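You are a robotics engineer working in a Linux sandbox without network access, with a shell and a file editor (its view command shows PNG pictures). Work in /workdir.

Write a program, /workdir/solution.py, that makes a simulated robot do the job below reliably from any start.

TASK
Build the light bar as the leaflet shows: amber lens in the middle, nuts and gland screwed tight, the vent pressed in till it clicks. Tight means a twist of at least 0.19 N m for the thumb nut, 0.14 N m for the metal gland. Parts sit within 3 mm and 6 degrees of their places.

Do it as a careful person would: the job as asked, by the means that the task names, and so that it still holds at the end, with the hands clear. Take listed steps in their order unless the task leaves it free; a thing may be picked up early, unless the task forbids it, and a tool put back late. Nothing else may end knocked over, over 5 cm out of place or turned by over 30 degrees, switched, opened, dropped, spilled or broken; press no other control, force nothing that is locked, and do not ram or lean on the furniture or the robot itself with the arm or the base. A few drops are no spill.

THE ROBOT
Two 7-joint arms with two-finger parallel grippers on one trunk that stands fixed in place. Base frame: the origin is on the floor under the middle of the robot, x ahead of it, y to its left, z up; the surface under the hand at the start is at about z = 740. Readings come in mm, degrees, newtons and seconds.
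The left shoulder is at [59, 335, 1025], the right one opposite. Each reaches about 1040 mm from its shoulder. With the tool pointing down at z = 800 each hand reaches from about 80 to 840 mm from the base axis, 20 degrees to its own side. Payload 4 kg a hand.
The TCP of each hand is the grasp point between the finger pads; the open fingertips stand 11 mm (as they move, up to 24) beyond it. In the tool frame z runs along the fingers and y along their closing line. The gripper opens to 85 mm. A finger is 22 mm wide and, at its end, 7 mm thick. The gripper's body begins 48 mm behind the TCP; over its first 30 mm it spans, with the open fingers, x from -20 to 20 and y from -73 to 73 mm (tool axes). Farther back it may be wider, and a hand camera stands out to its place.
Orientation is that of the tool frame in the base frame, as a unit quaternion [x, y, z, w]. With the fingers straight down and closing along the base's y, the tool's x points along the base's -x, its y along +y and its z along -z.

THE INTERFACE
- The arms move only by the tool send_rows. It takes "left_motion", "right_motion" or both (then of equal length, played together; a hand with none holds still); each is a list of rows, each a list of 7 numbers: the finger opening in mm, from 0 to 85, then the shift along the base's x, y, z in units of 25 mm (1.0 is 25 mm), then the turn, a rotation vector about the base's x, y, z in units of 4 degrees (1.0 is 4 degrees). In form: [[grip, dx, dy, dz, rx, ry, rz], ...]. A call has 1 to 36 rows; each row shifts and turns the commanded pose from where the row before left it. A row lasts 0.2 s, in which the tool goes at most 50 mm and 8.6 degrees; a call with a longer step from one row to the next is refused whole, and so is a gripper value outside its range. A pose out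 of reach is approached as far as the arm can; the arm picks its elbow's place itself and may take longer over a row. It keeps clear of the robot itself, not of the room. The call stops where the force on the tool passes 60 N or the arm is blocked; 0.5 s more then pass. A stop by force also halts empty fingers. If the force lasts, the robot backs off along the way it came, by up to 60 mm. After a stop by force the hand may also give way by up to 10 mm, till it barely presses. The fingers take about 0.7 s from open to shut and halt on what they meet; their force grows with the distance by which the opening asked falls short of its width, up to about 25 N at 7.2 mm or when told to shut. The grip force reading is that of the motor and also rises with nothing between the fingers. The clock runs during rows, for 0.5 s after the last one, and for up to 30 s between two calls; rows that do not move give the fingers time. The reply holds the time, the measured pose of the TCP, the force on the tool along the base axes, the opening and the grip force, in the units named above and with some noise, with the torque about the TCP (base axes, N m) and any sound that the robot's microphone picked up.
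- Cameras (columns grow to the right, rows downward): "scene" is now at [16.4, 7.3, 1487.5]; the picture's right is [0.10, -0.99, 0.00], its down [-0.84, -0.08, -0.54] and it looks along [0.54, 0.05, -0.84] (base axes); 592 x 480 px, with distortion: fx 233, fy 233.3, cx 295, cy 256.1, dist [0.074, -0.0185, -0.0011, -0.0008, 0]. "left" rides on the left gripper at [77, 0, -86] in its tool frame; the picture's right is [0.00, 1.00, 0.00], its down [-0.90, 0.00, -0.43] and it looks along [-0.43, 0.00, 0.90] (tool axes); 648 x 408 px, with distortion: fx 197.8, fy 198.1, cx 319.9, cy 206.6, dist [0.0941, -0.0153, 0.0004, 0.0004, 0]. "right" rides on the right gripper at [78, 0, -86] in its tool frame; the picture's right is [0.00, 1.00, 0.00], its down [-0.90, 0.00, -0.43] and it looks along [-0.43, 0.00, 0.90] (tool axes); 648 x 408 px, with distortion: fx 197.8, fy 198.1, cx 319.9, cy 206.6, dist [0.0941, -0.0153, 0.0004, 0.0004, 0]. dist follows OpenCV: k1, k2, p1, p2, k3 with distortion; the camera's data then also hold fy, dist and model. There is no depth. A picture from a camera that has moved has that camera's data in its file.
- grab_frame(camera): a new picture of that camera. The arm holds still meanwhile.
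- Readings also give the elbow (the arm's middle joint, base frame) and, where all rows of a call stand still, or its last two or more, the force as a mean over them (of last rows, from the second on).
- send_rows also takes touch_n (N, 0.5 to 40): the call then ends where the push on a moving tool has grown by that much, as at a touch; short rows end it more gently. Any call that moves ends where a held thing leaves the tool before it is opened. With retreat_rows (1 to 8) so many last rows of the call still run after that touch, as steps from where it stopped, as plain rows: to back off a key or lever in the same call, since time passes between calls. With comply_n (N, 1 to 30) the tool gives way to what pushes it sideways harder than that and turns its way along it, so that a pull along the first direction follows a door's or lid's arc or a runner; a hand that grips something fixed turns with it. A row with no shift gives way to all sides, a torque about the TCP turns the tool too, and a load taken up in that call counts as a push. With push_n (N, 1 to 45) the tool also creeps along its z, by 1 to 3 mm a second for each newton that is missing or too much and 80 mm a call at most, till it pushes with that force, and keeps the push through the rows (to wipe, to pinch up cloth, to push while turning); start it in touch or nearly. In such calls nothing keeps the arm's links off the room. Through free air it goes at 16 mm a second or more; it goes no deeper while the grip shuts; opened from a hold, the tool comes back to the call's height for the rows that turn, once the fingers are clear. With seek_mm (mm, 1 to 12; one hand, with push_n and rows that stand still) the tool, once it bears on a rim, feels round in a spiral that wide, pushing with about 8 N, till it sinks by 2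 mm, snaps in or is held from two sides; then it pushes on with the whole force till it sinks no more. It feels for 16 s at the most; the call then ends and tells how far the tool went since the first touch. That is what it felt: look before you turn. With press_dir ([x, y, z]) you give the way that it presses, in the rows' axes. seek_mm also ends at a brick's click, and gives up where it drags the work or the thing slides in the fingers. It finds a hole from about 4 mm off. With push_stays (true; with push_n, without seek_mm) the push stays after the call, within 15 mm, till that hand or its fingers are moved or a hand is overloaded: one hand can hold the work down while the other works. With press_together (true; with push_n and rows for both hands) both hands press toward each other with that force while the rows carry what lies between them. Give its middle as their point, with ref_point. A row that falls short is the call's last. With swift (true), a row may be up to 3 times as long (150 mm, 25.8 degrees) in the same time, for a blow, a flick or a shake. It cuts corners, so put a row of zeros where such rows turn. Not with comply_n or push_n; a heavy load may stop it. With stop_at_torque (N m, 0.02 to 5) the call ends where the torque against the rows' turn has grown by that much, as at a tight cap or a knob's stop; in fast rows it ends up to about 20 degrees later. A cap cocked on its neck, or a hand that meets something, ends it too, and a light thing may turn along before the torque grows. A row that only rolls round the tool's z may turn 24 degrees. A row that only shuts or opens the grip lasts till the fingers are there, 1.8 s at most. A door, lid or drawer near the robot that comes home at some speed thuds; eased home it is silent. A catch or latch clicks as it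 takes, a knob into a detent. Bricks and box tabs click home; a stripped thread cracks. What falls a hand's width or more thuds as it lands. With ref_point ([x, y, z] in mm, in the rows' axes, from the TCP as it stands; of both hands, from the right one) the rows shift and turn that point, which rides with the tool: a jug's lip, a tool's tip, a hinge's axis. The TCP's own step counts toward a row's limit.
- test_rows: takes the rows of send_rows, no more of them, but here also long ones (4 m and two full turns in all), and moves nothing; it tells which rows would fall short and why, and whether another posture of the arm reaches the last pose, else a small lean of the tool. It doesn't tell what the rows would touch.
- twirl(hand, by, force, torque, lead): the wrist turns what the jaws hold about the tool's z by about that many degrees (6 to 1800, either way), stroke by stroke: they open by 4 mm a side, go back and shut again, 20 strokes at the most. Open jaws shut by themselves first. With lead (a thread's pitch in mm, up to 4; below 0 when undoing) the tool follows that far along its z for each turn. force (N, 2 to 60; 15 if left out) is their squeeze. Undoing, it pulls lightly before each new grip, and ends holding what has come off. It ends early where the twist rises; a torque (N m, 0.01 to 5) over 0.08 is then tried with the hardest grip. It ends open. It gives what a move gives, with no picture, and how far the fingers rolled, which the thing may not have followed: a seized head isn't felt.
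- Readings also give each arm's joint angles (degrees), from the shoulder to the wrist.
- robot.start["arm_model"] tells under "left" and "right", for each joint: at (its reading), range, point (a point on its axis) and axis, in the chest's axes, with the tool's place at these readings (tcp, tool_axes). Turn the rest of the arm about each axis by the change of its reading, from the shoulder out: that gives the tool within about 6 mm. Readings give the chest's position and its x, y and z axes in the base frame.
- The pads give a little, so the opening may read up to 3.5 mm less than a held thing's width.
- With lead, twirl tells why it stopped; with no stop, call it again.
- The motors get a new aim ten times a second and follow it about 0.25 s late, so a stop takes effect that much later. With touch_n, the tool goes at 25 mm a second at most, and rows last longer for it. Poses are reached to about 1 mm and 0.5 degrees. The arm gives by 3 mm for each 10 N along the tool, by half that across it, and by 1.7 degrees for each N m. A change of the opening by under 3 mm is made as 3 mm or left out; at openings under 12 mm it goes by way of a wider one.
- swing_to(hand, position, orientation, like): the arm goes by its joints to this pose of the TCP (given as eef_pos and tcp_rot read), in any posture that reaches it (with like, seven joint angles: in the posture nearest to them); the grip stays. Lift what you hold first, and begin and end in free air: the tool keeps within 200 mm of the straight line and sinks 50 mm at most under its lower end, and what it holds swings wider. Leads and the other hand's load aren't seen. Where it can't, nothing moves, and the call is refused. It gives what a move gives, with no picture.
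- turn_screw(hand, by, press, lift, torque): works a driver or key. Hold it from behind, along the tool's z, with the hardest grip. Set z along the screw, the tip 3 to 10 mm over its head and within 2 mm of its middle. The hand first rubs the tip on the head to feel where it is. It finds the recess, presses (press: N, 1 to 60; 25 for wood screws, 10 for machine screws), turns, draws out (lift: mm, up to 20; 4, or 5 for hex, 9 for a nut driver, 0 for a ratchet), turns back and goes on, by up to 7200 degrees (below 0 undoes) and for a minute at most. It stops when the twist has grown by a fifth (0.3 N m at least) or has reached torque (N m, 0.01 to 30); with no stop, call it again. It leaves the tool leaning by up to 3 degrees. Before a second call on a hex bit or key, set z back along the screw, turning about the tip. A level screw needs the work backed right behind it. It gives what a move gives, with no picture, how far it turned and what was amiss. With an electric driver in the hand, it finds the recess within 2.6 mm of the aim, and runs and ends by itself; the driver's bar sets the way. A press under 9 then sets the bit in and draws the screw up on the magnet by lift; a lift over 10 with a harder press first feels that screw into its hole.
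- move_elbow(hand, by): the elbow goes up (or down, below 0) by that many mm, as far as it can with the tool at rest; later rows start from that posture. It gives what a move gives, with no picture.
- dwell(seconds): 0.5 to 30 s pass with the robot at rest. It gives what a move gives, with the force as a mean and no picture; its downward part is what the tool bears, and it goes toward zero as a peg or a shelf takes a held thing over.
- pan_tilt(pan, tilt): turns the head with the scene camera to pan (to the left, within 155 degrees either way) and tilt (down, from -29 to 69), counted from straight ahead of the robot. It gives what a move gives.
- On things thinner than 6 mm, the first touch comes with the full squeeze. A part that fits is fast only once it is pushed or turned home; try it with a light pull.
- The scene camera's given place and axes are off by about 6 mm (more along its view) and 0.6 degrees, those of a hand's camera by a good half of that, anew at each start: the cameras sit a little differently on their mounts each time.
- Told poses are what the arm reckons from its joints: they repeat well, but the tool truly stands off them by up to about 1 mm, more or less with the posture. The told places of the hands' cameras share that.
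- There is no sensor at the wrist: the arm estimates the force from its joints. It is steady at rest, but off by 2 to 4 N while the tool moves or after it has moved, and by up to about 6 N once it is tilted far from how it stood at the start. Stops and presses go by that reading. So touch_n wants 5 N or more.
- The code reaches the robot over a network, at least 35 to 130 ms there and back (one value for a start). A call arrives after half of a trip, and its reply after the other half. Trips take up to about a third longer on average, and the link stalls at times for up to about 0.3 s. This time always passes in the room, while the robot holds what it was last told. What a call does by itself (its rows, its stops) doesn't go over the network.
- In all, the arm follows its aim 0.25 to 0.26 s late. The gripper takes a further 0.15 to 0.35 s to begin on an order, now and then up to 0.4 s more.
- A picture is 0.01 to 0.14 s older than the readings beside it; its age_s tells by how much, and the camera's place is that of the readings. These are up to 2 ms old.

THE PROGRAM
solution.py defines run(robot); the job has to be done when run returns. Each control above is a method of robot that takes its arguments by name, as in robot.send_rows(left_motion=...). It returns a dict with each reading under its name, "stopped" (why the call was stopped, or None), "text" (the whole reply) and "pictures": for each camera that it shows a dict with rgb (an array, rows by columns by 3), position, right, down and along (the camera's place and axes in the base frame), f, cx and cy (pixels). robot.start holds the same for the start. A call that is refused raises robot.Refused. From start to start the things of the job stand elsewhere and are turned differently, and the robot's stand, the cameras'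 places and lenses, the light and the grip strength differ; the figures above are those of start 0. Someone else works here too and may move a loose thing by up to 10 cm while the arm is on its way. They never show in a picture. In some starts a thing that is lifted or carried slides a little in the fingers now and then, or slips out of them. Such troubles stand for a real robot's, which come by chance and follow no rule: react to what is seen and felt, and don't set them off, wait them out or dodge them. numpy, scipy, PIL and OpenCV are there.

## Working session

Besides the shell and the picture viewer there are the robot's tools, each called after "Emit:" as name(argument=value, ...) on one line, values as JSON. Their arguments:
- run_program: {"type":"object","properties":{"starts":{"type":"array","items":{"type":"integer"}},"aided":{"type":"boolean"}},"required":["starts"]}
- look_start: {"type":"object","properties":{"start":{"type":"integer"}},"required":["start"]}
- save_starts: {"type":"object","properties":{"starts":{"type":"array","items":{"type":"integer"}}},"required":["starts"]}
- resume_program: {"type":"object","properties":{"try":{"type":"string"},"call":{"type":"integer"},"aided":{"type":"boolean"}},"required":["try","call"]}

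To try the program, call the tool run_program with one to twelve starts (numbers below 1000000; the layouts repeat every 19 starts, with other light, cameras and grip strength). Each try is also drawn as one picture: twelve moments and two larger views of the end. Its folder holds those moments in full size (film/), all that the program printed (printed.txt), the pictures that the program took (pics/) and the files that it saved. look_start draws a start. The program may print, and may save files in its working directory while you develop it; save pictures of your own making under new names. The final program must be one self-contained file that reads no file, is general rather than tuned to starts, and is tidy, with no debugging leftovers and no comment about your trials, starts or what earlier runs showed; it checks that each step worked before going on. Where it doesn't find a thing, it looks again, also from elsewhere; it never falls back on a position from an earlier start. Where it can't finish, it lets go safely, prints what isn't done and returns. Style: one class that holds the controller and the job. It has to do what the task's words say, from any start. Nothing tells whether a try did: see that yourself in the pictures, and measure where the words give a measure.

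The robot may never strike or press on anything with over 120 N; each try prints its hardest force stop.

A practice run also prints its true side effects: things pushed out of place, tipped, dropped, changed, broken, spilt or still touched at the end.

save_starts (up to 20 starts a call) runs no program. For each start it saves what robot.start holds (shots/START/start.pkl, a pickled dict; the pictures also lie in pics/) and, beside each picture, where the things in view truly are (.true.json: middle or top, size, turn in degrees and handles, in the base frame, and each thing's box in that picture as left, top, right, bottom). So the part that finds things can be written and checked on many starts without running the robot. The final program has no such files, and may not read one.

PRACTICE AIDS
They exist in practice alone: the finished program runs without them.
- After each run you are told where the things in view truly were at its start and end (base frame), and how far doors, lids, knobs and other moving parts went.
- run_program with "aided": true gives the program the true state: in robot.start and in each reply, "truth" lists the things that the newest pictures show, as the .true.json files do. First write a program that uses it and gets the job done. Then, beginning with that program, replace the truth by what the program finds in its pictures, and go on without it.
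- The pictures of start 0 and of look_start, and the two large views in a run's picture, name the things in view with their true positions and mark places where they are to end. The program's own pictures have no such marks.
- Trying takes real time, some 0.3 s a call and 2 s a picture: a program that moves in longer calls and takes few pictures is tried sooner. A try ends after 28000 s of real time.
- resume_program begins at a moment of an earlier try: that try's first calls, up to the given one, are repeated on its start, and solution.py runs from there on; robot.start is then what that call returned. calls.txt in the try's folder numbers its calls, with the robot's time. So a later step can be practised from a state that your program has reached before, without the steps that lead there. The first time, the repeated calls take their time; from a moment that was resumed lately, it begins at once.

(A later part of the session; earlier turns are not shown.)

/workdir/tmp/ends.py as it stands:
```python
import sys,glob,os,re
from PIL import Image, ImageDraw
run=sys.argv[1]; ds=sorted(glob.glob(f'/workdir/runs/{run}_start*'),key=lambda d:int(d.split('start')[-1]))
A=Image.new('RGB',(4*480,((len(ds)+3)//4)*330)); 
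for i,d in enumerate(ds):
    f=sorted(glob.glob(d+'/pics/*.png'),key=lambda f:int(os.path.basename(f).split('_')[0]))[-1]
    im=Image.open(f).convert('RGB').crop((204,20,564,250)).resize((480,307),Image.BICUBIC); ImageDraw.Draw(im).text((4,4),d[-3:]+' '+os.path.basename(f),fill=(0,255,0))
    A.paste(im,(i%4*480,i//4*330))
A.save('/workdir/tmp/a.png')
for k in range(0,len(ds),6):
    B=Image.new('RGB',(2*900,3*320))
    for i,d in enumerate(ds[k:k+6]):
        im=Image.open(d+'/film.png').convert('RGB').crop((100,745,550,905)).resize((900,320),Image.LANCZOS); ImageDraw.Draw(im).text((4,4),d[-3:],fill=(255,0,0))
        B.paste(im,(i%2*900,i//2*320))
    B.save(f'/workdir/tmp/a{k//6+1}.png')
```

```bash
cd /workdir; python3 tmp/ends.py 062; cmp solution.py tmp/final_062.py && cmp solution.py runs/062_start162/solution.py && echo same; grep -c "left the tool" runs/062_start*/printed.txt
```

```text
same
runs/062_start151/printed.txt:0
runs/062_start152/printed.txt:0
runs/062_start153/printed.txt:0
runs/062_start154/printed.txt:1
runs/062_start155/printed.txt:0
runs/062_start156/printed.txt:0
runs/062_start157/printed.txt:0
runs/062_start158/printed.txt:1
runs/062_start159/printed.txt:0
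runs/062_start160/printed.txt:0
runs/062_start161/printed.txt:1
runs/062_start162/printed.txt:2
```

View /workdir/tmp/a.png

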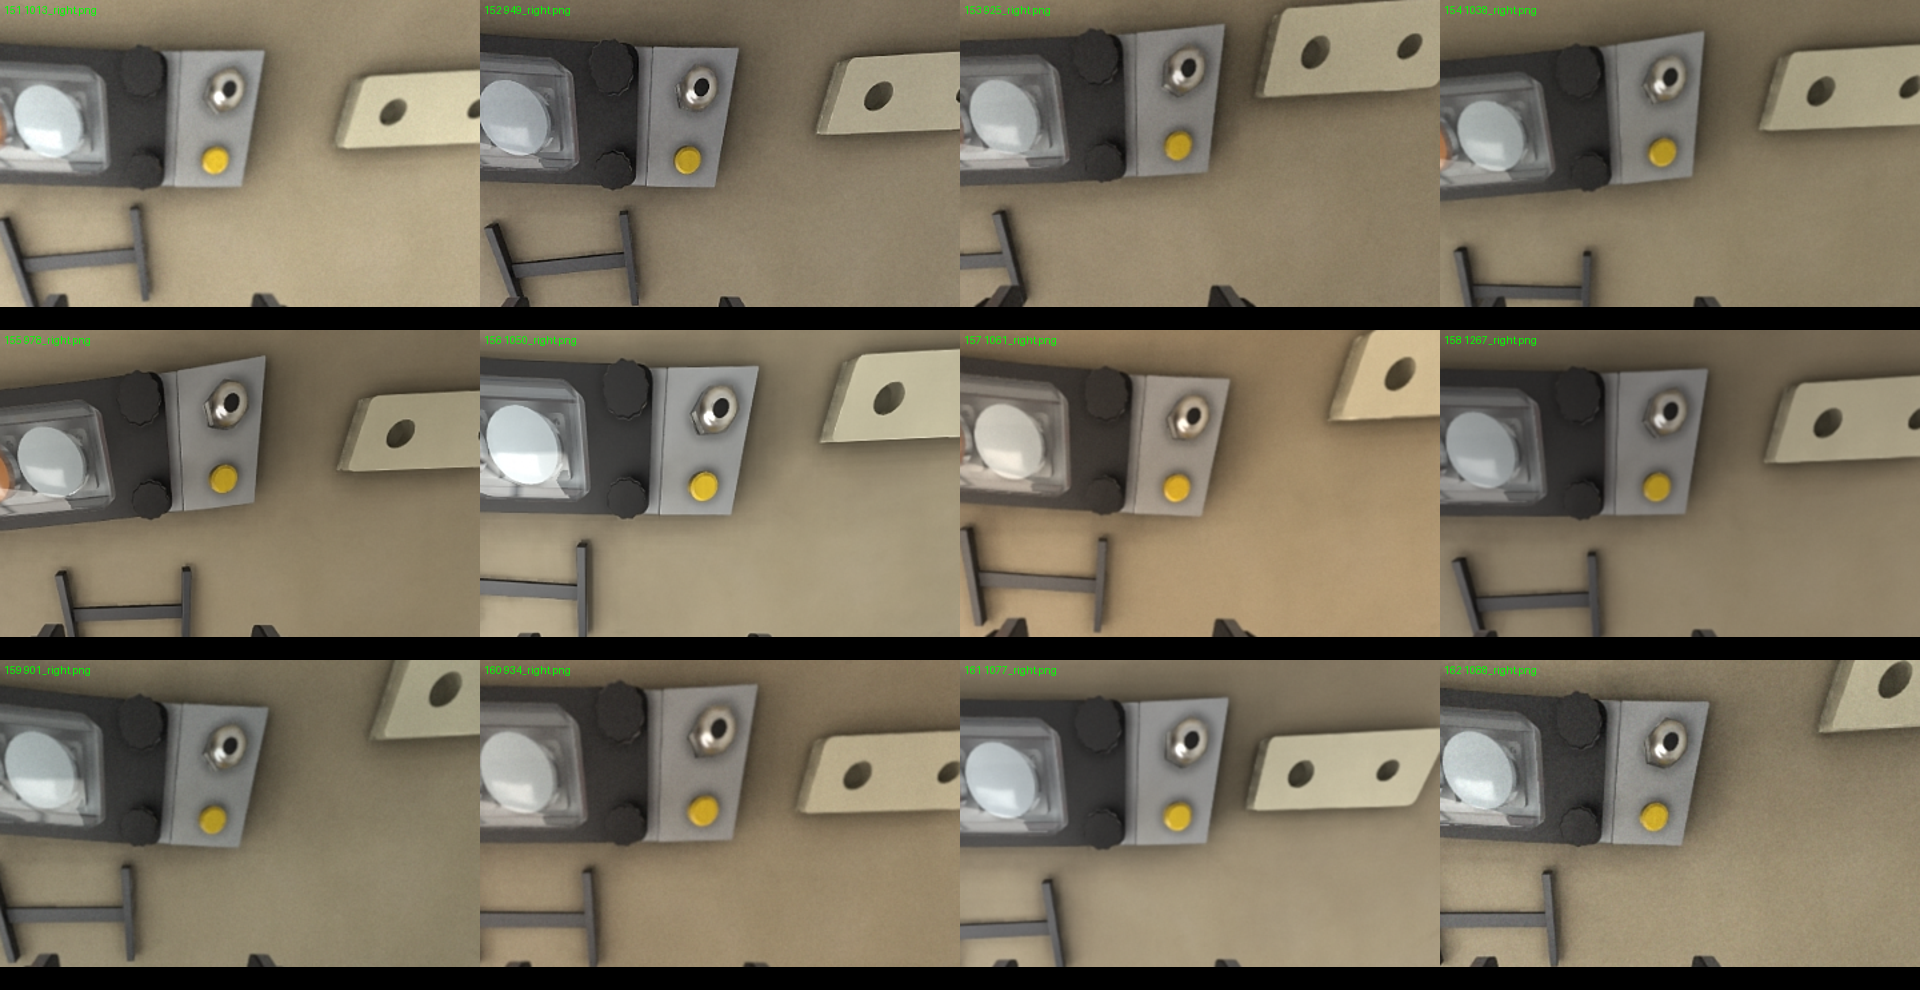

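View /workdir/tmp/a1.png

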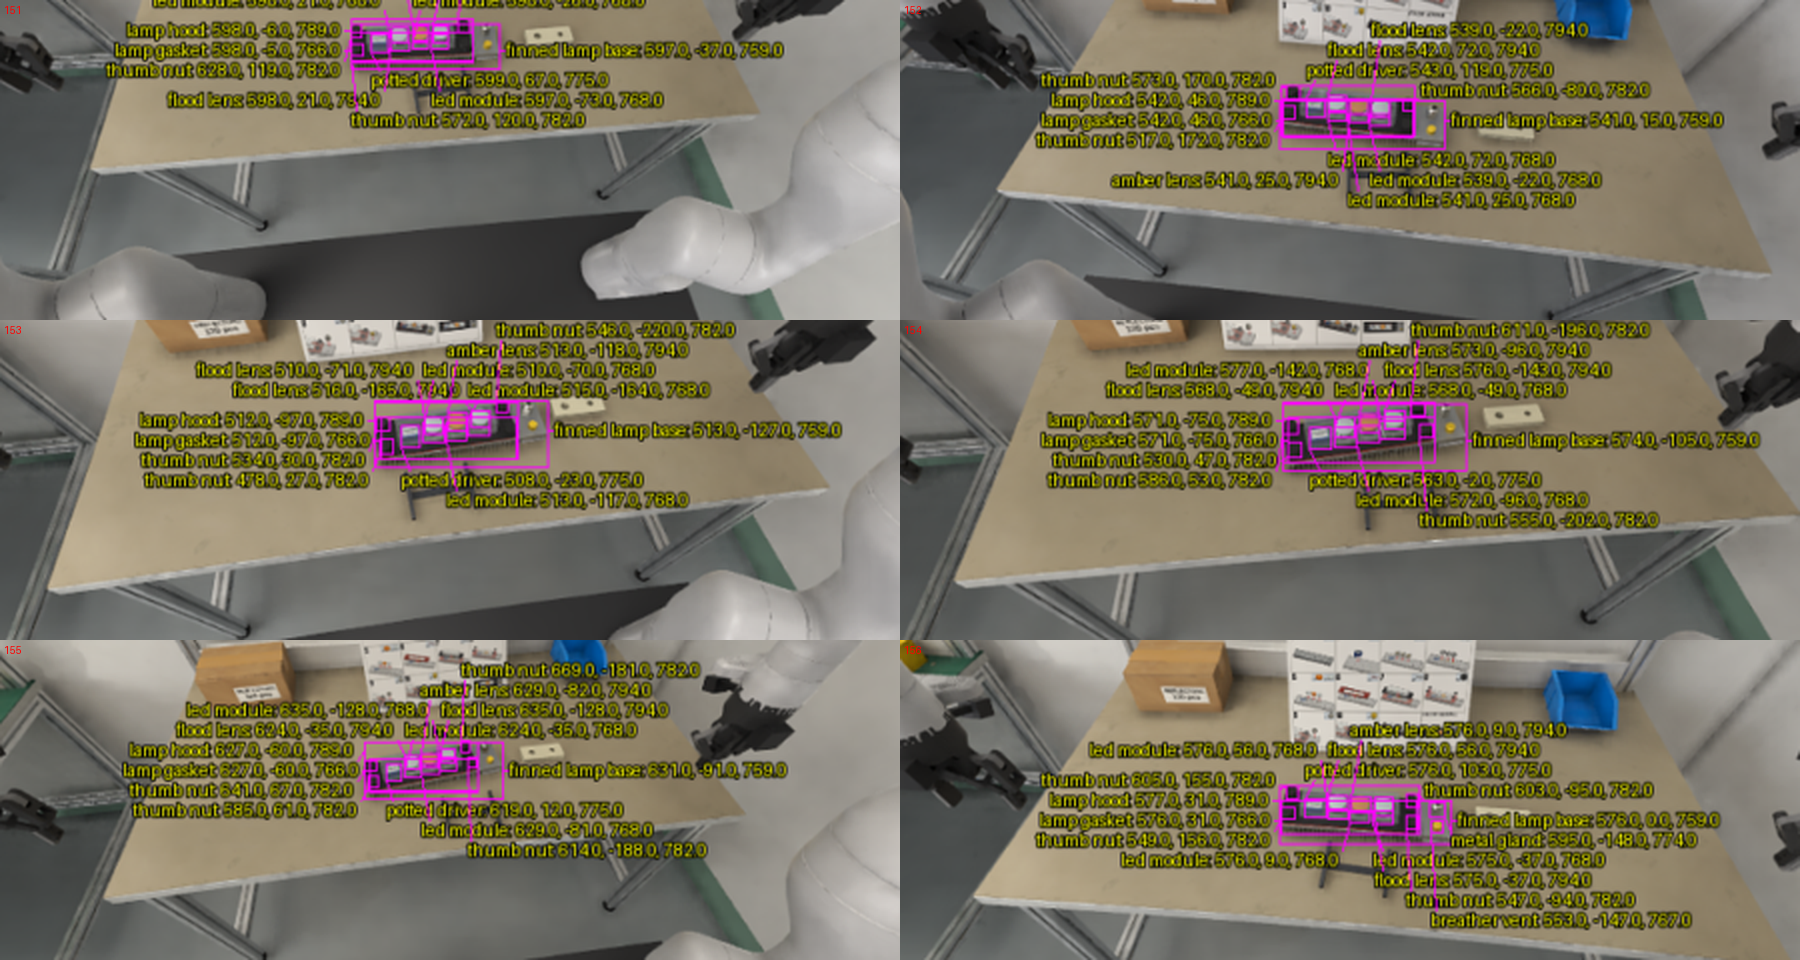

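View /workdir/tmp/a2.png

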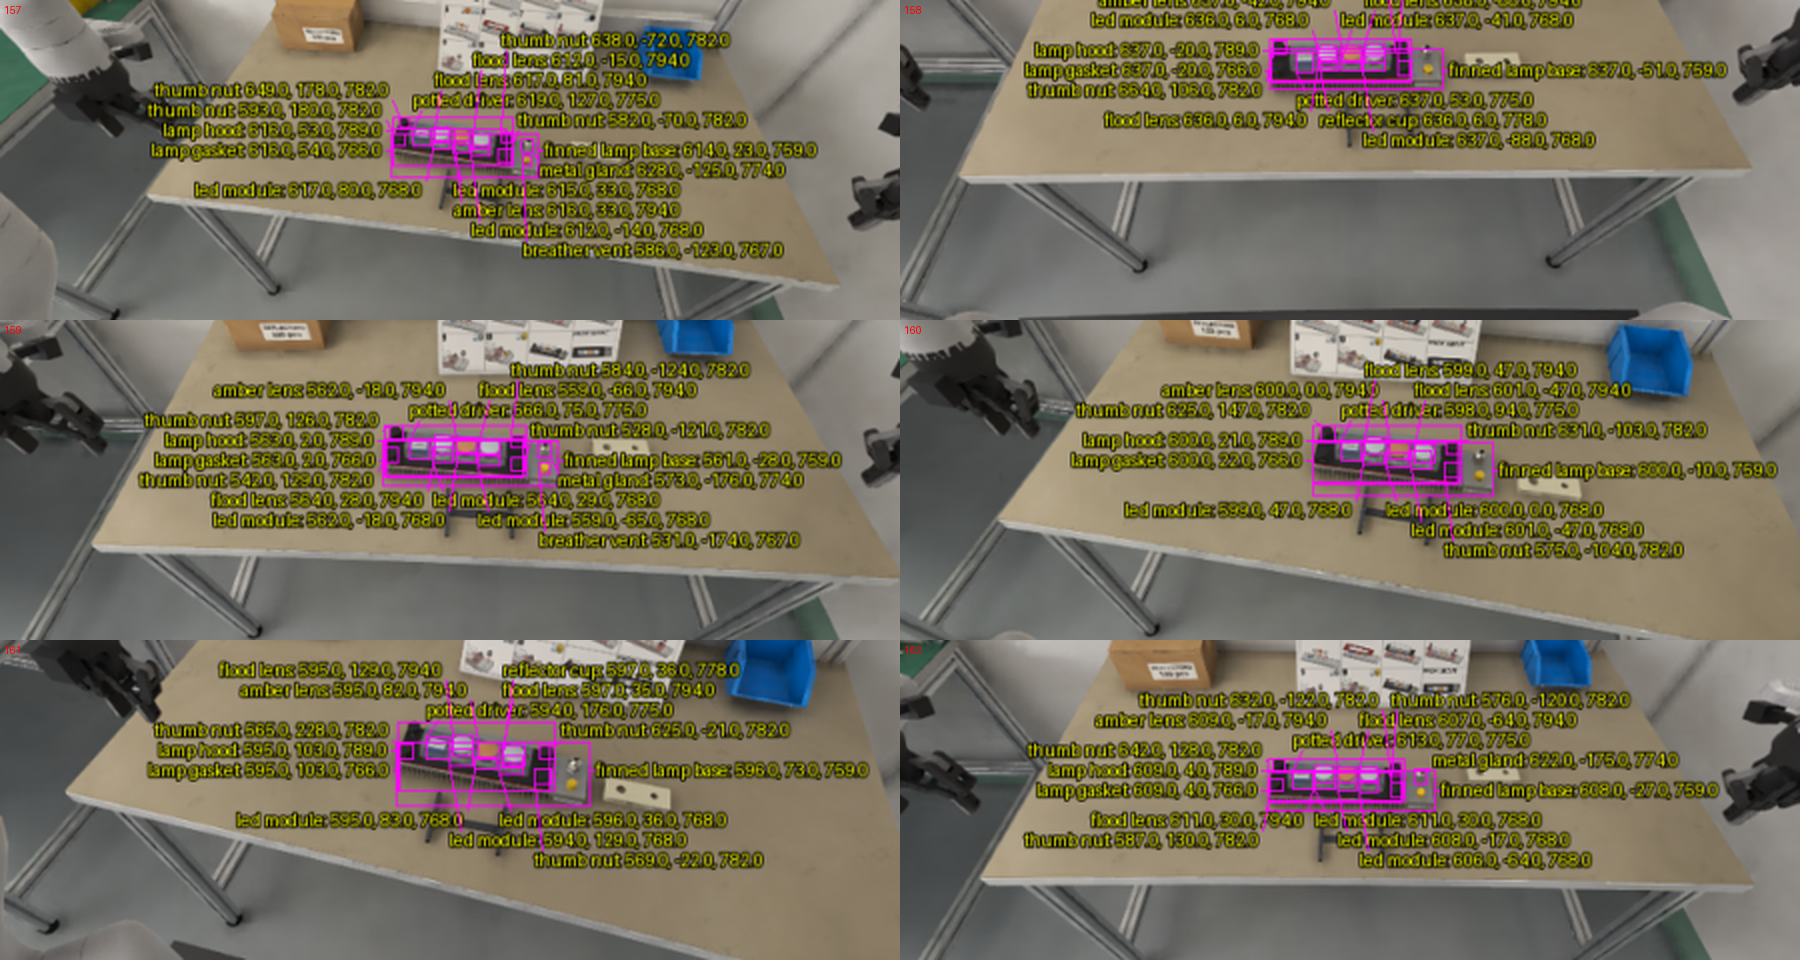

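```bash
cd /workdir && cmp solution.py tmp/final_062.py && echo "identical to final_062" && python3 -m py_compile solution.py && echo compiles && wc -l solution.py && grep -nE "^(class|def|import|from) " solution.py && echo "--- file access / truth / leftovers:" && grep -nEi "open\(|truth|pickle|imwrite|imread|np\.save|np\.load|TODO|debug|trial" solution.py | head -20
```

```text
identical to final_062
compiles
1303 solution.py
6:import contextlib
7:import itertools
8:from types import SimpleNamespace as Item
10:import cv2
11:import numpy as np
12:from scipy import ndimage
13:from scipy.optimize import least_squares
14:from scipy.spatial.transform import Rotation
28:def spin(vector):
32:def rz(degrees):
36:def angles(matrix):
40:def wrap(angle, period=360.):
44:def bearing(vector):
48:def gap(a, b):
52:def tool(yaw, lean=0., tilt=0.):
57:def heading(rot):
61:def tip_reach(opening):
68:def camera_axes(picture):
73:def project(view, points):
86:def remount(view, error):
91:def blot(view, corners):
99:def finger_mask(view, hand):
113:def ring(radius, z, tint, at=(0, 0), wall=0):
120:def frame(length, width, z, tint, corner=3., step=2., wall=0, at=(0, 0)):
132:def draped(edge, x, z):
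137:def find_edges(view, edge, pos, rot, reach):
161:def misfit(found, pos, rot, view=None):
165:def fit(view, model, pos, rot, slack, reaches=(4, 2, 1.5)):
189:def disc(size):
193:def sample(view, points):
200:def rectify(view, middle, half, res):
217:def tones(image):
223:def balance(view, level):
238:def classes(image, res):
347:def part_of(kind):
351:def outside(kind, x, y):
357:def beyond(thing, points):
366:def brightest(view, spot, half):
371:def scan(view, kind, middle, half, least_free):
404:def measure_lying(view, middle):
422:def grain(image, least):
429:def measure_fallen(view, thing):
452:def measure(view, thing):
464:def measure_blue(view, thing):
472:def measure_stray(view, thing):
484:def measure_gland(view, thing):
500:def measured(view, finds, leeway):
510:def offset(view, edges, pos):
516:def contours(view, load, face, drop):
523:def slippage(view, load):
560:def seat(kind, x, y=0., z=0., rim=0., yaw=0.):
565:def leaflet():
574:def cells(grid, points):
580:def hull(opening):
589:def strain(hand, pos, rot):
602:def flipped(hand):
607:def clash(hand, maps, pos, rot, opening):
614:def standing_free(thing):
619:def holding(hand, thing, yaw, lean=0., tilt=0.):
645:def setting(load, foot, yaw):
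651:class Setback(Exception):
655:class LightBar:
1302:def run(robot):
--- file access / truth / leftovers:
676:        self.leads, self.long, self.todo, self.done = [], {}, leaflet(), []
884:        for part in {'base', *(step.kind for step in self.todo)} if view else ():
895:        self.leads.append(Item(kind=part or self.todo[0].kind, pos=spot, yaw=0., alone=2.))
1268:                self.set_aside(hand, self.todo[0])
1274:                    self.confirm(hand, self.todo[0])
1292:        while going and self.todo:
1293:            going = self.attempt(self.build, self.todo[0])
1295:                self.done.append(self.todo.pop(0).kind)
1299:        print('Not done: ' + ', '.join(step.kind for step in self.todo) if self.todo else 'The light bar is built.')
```

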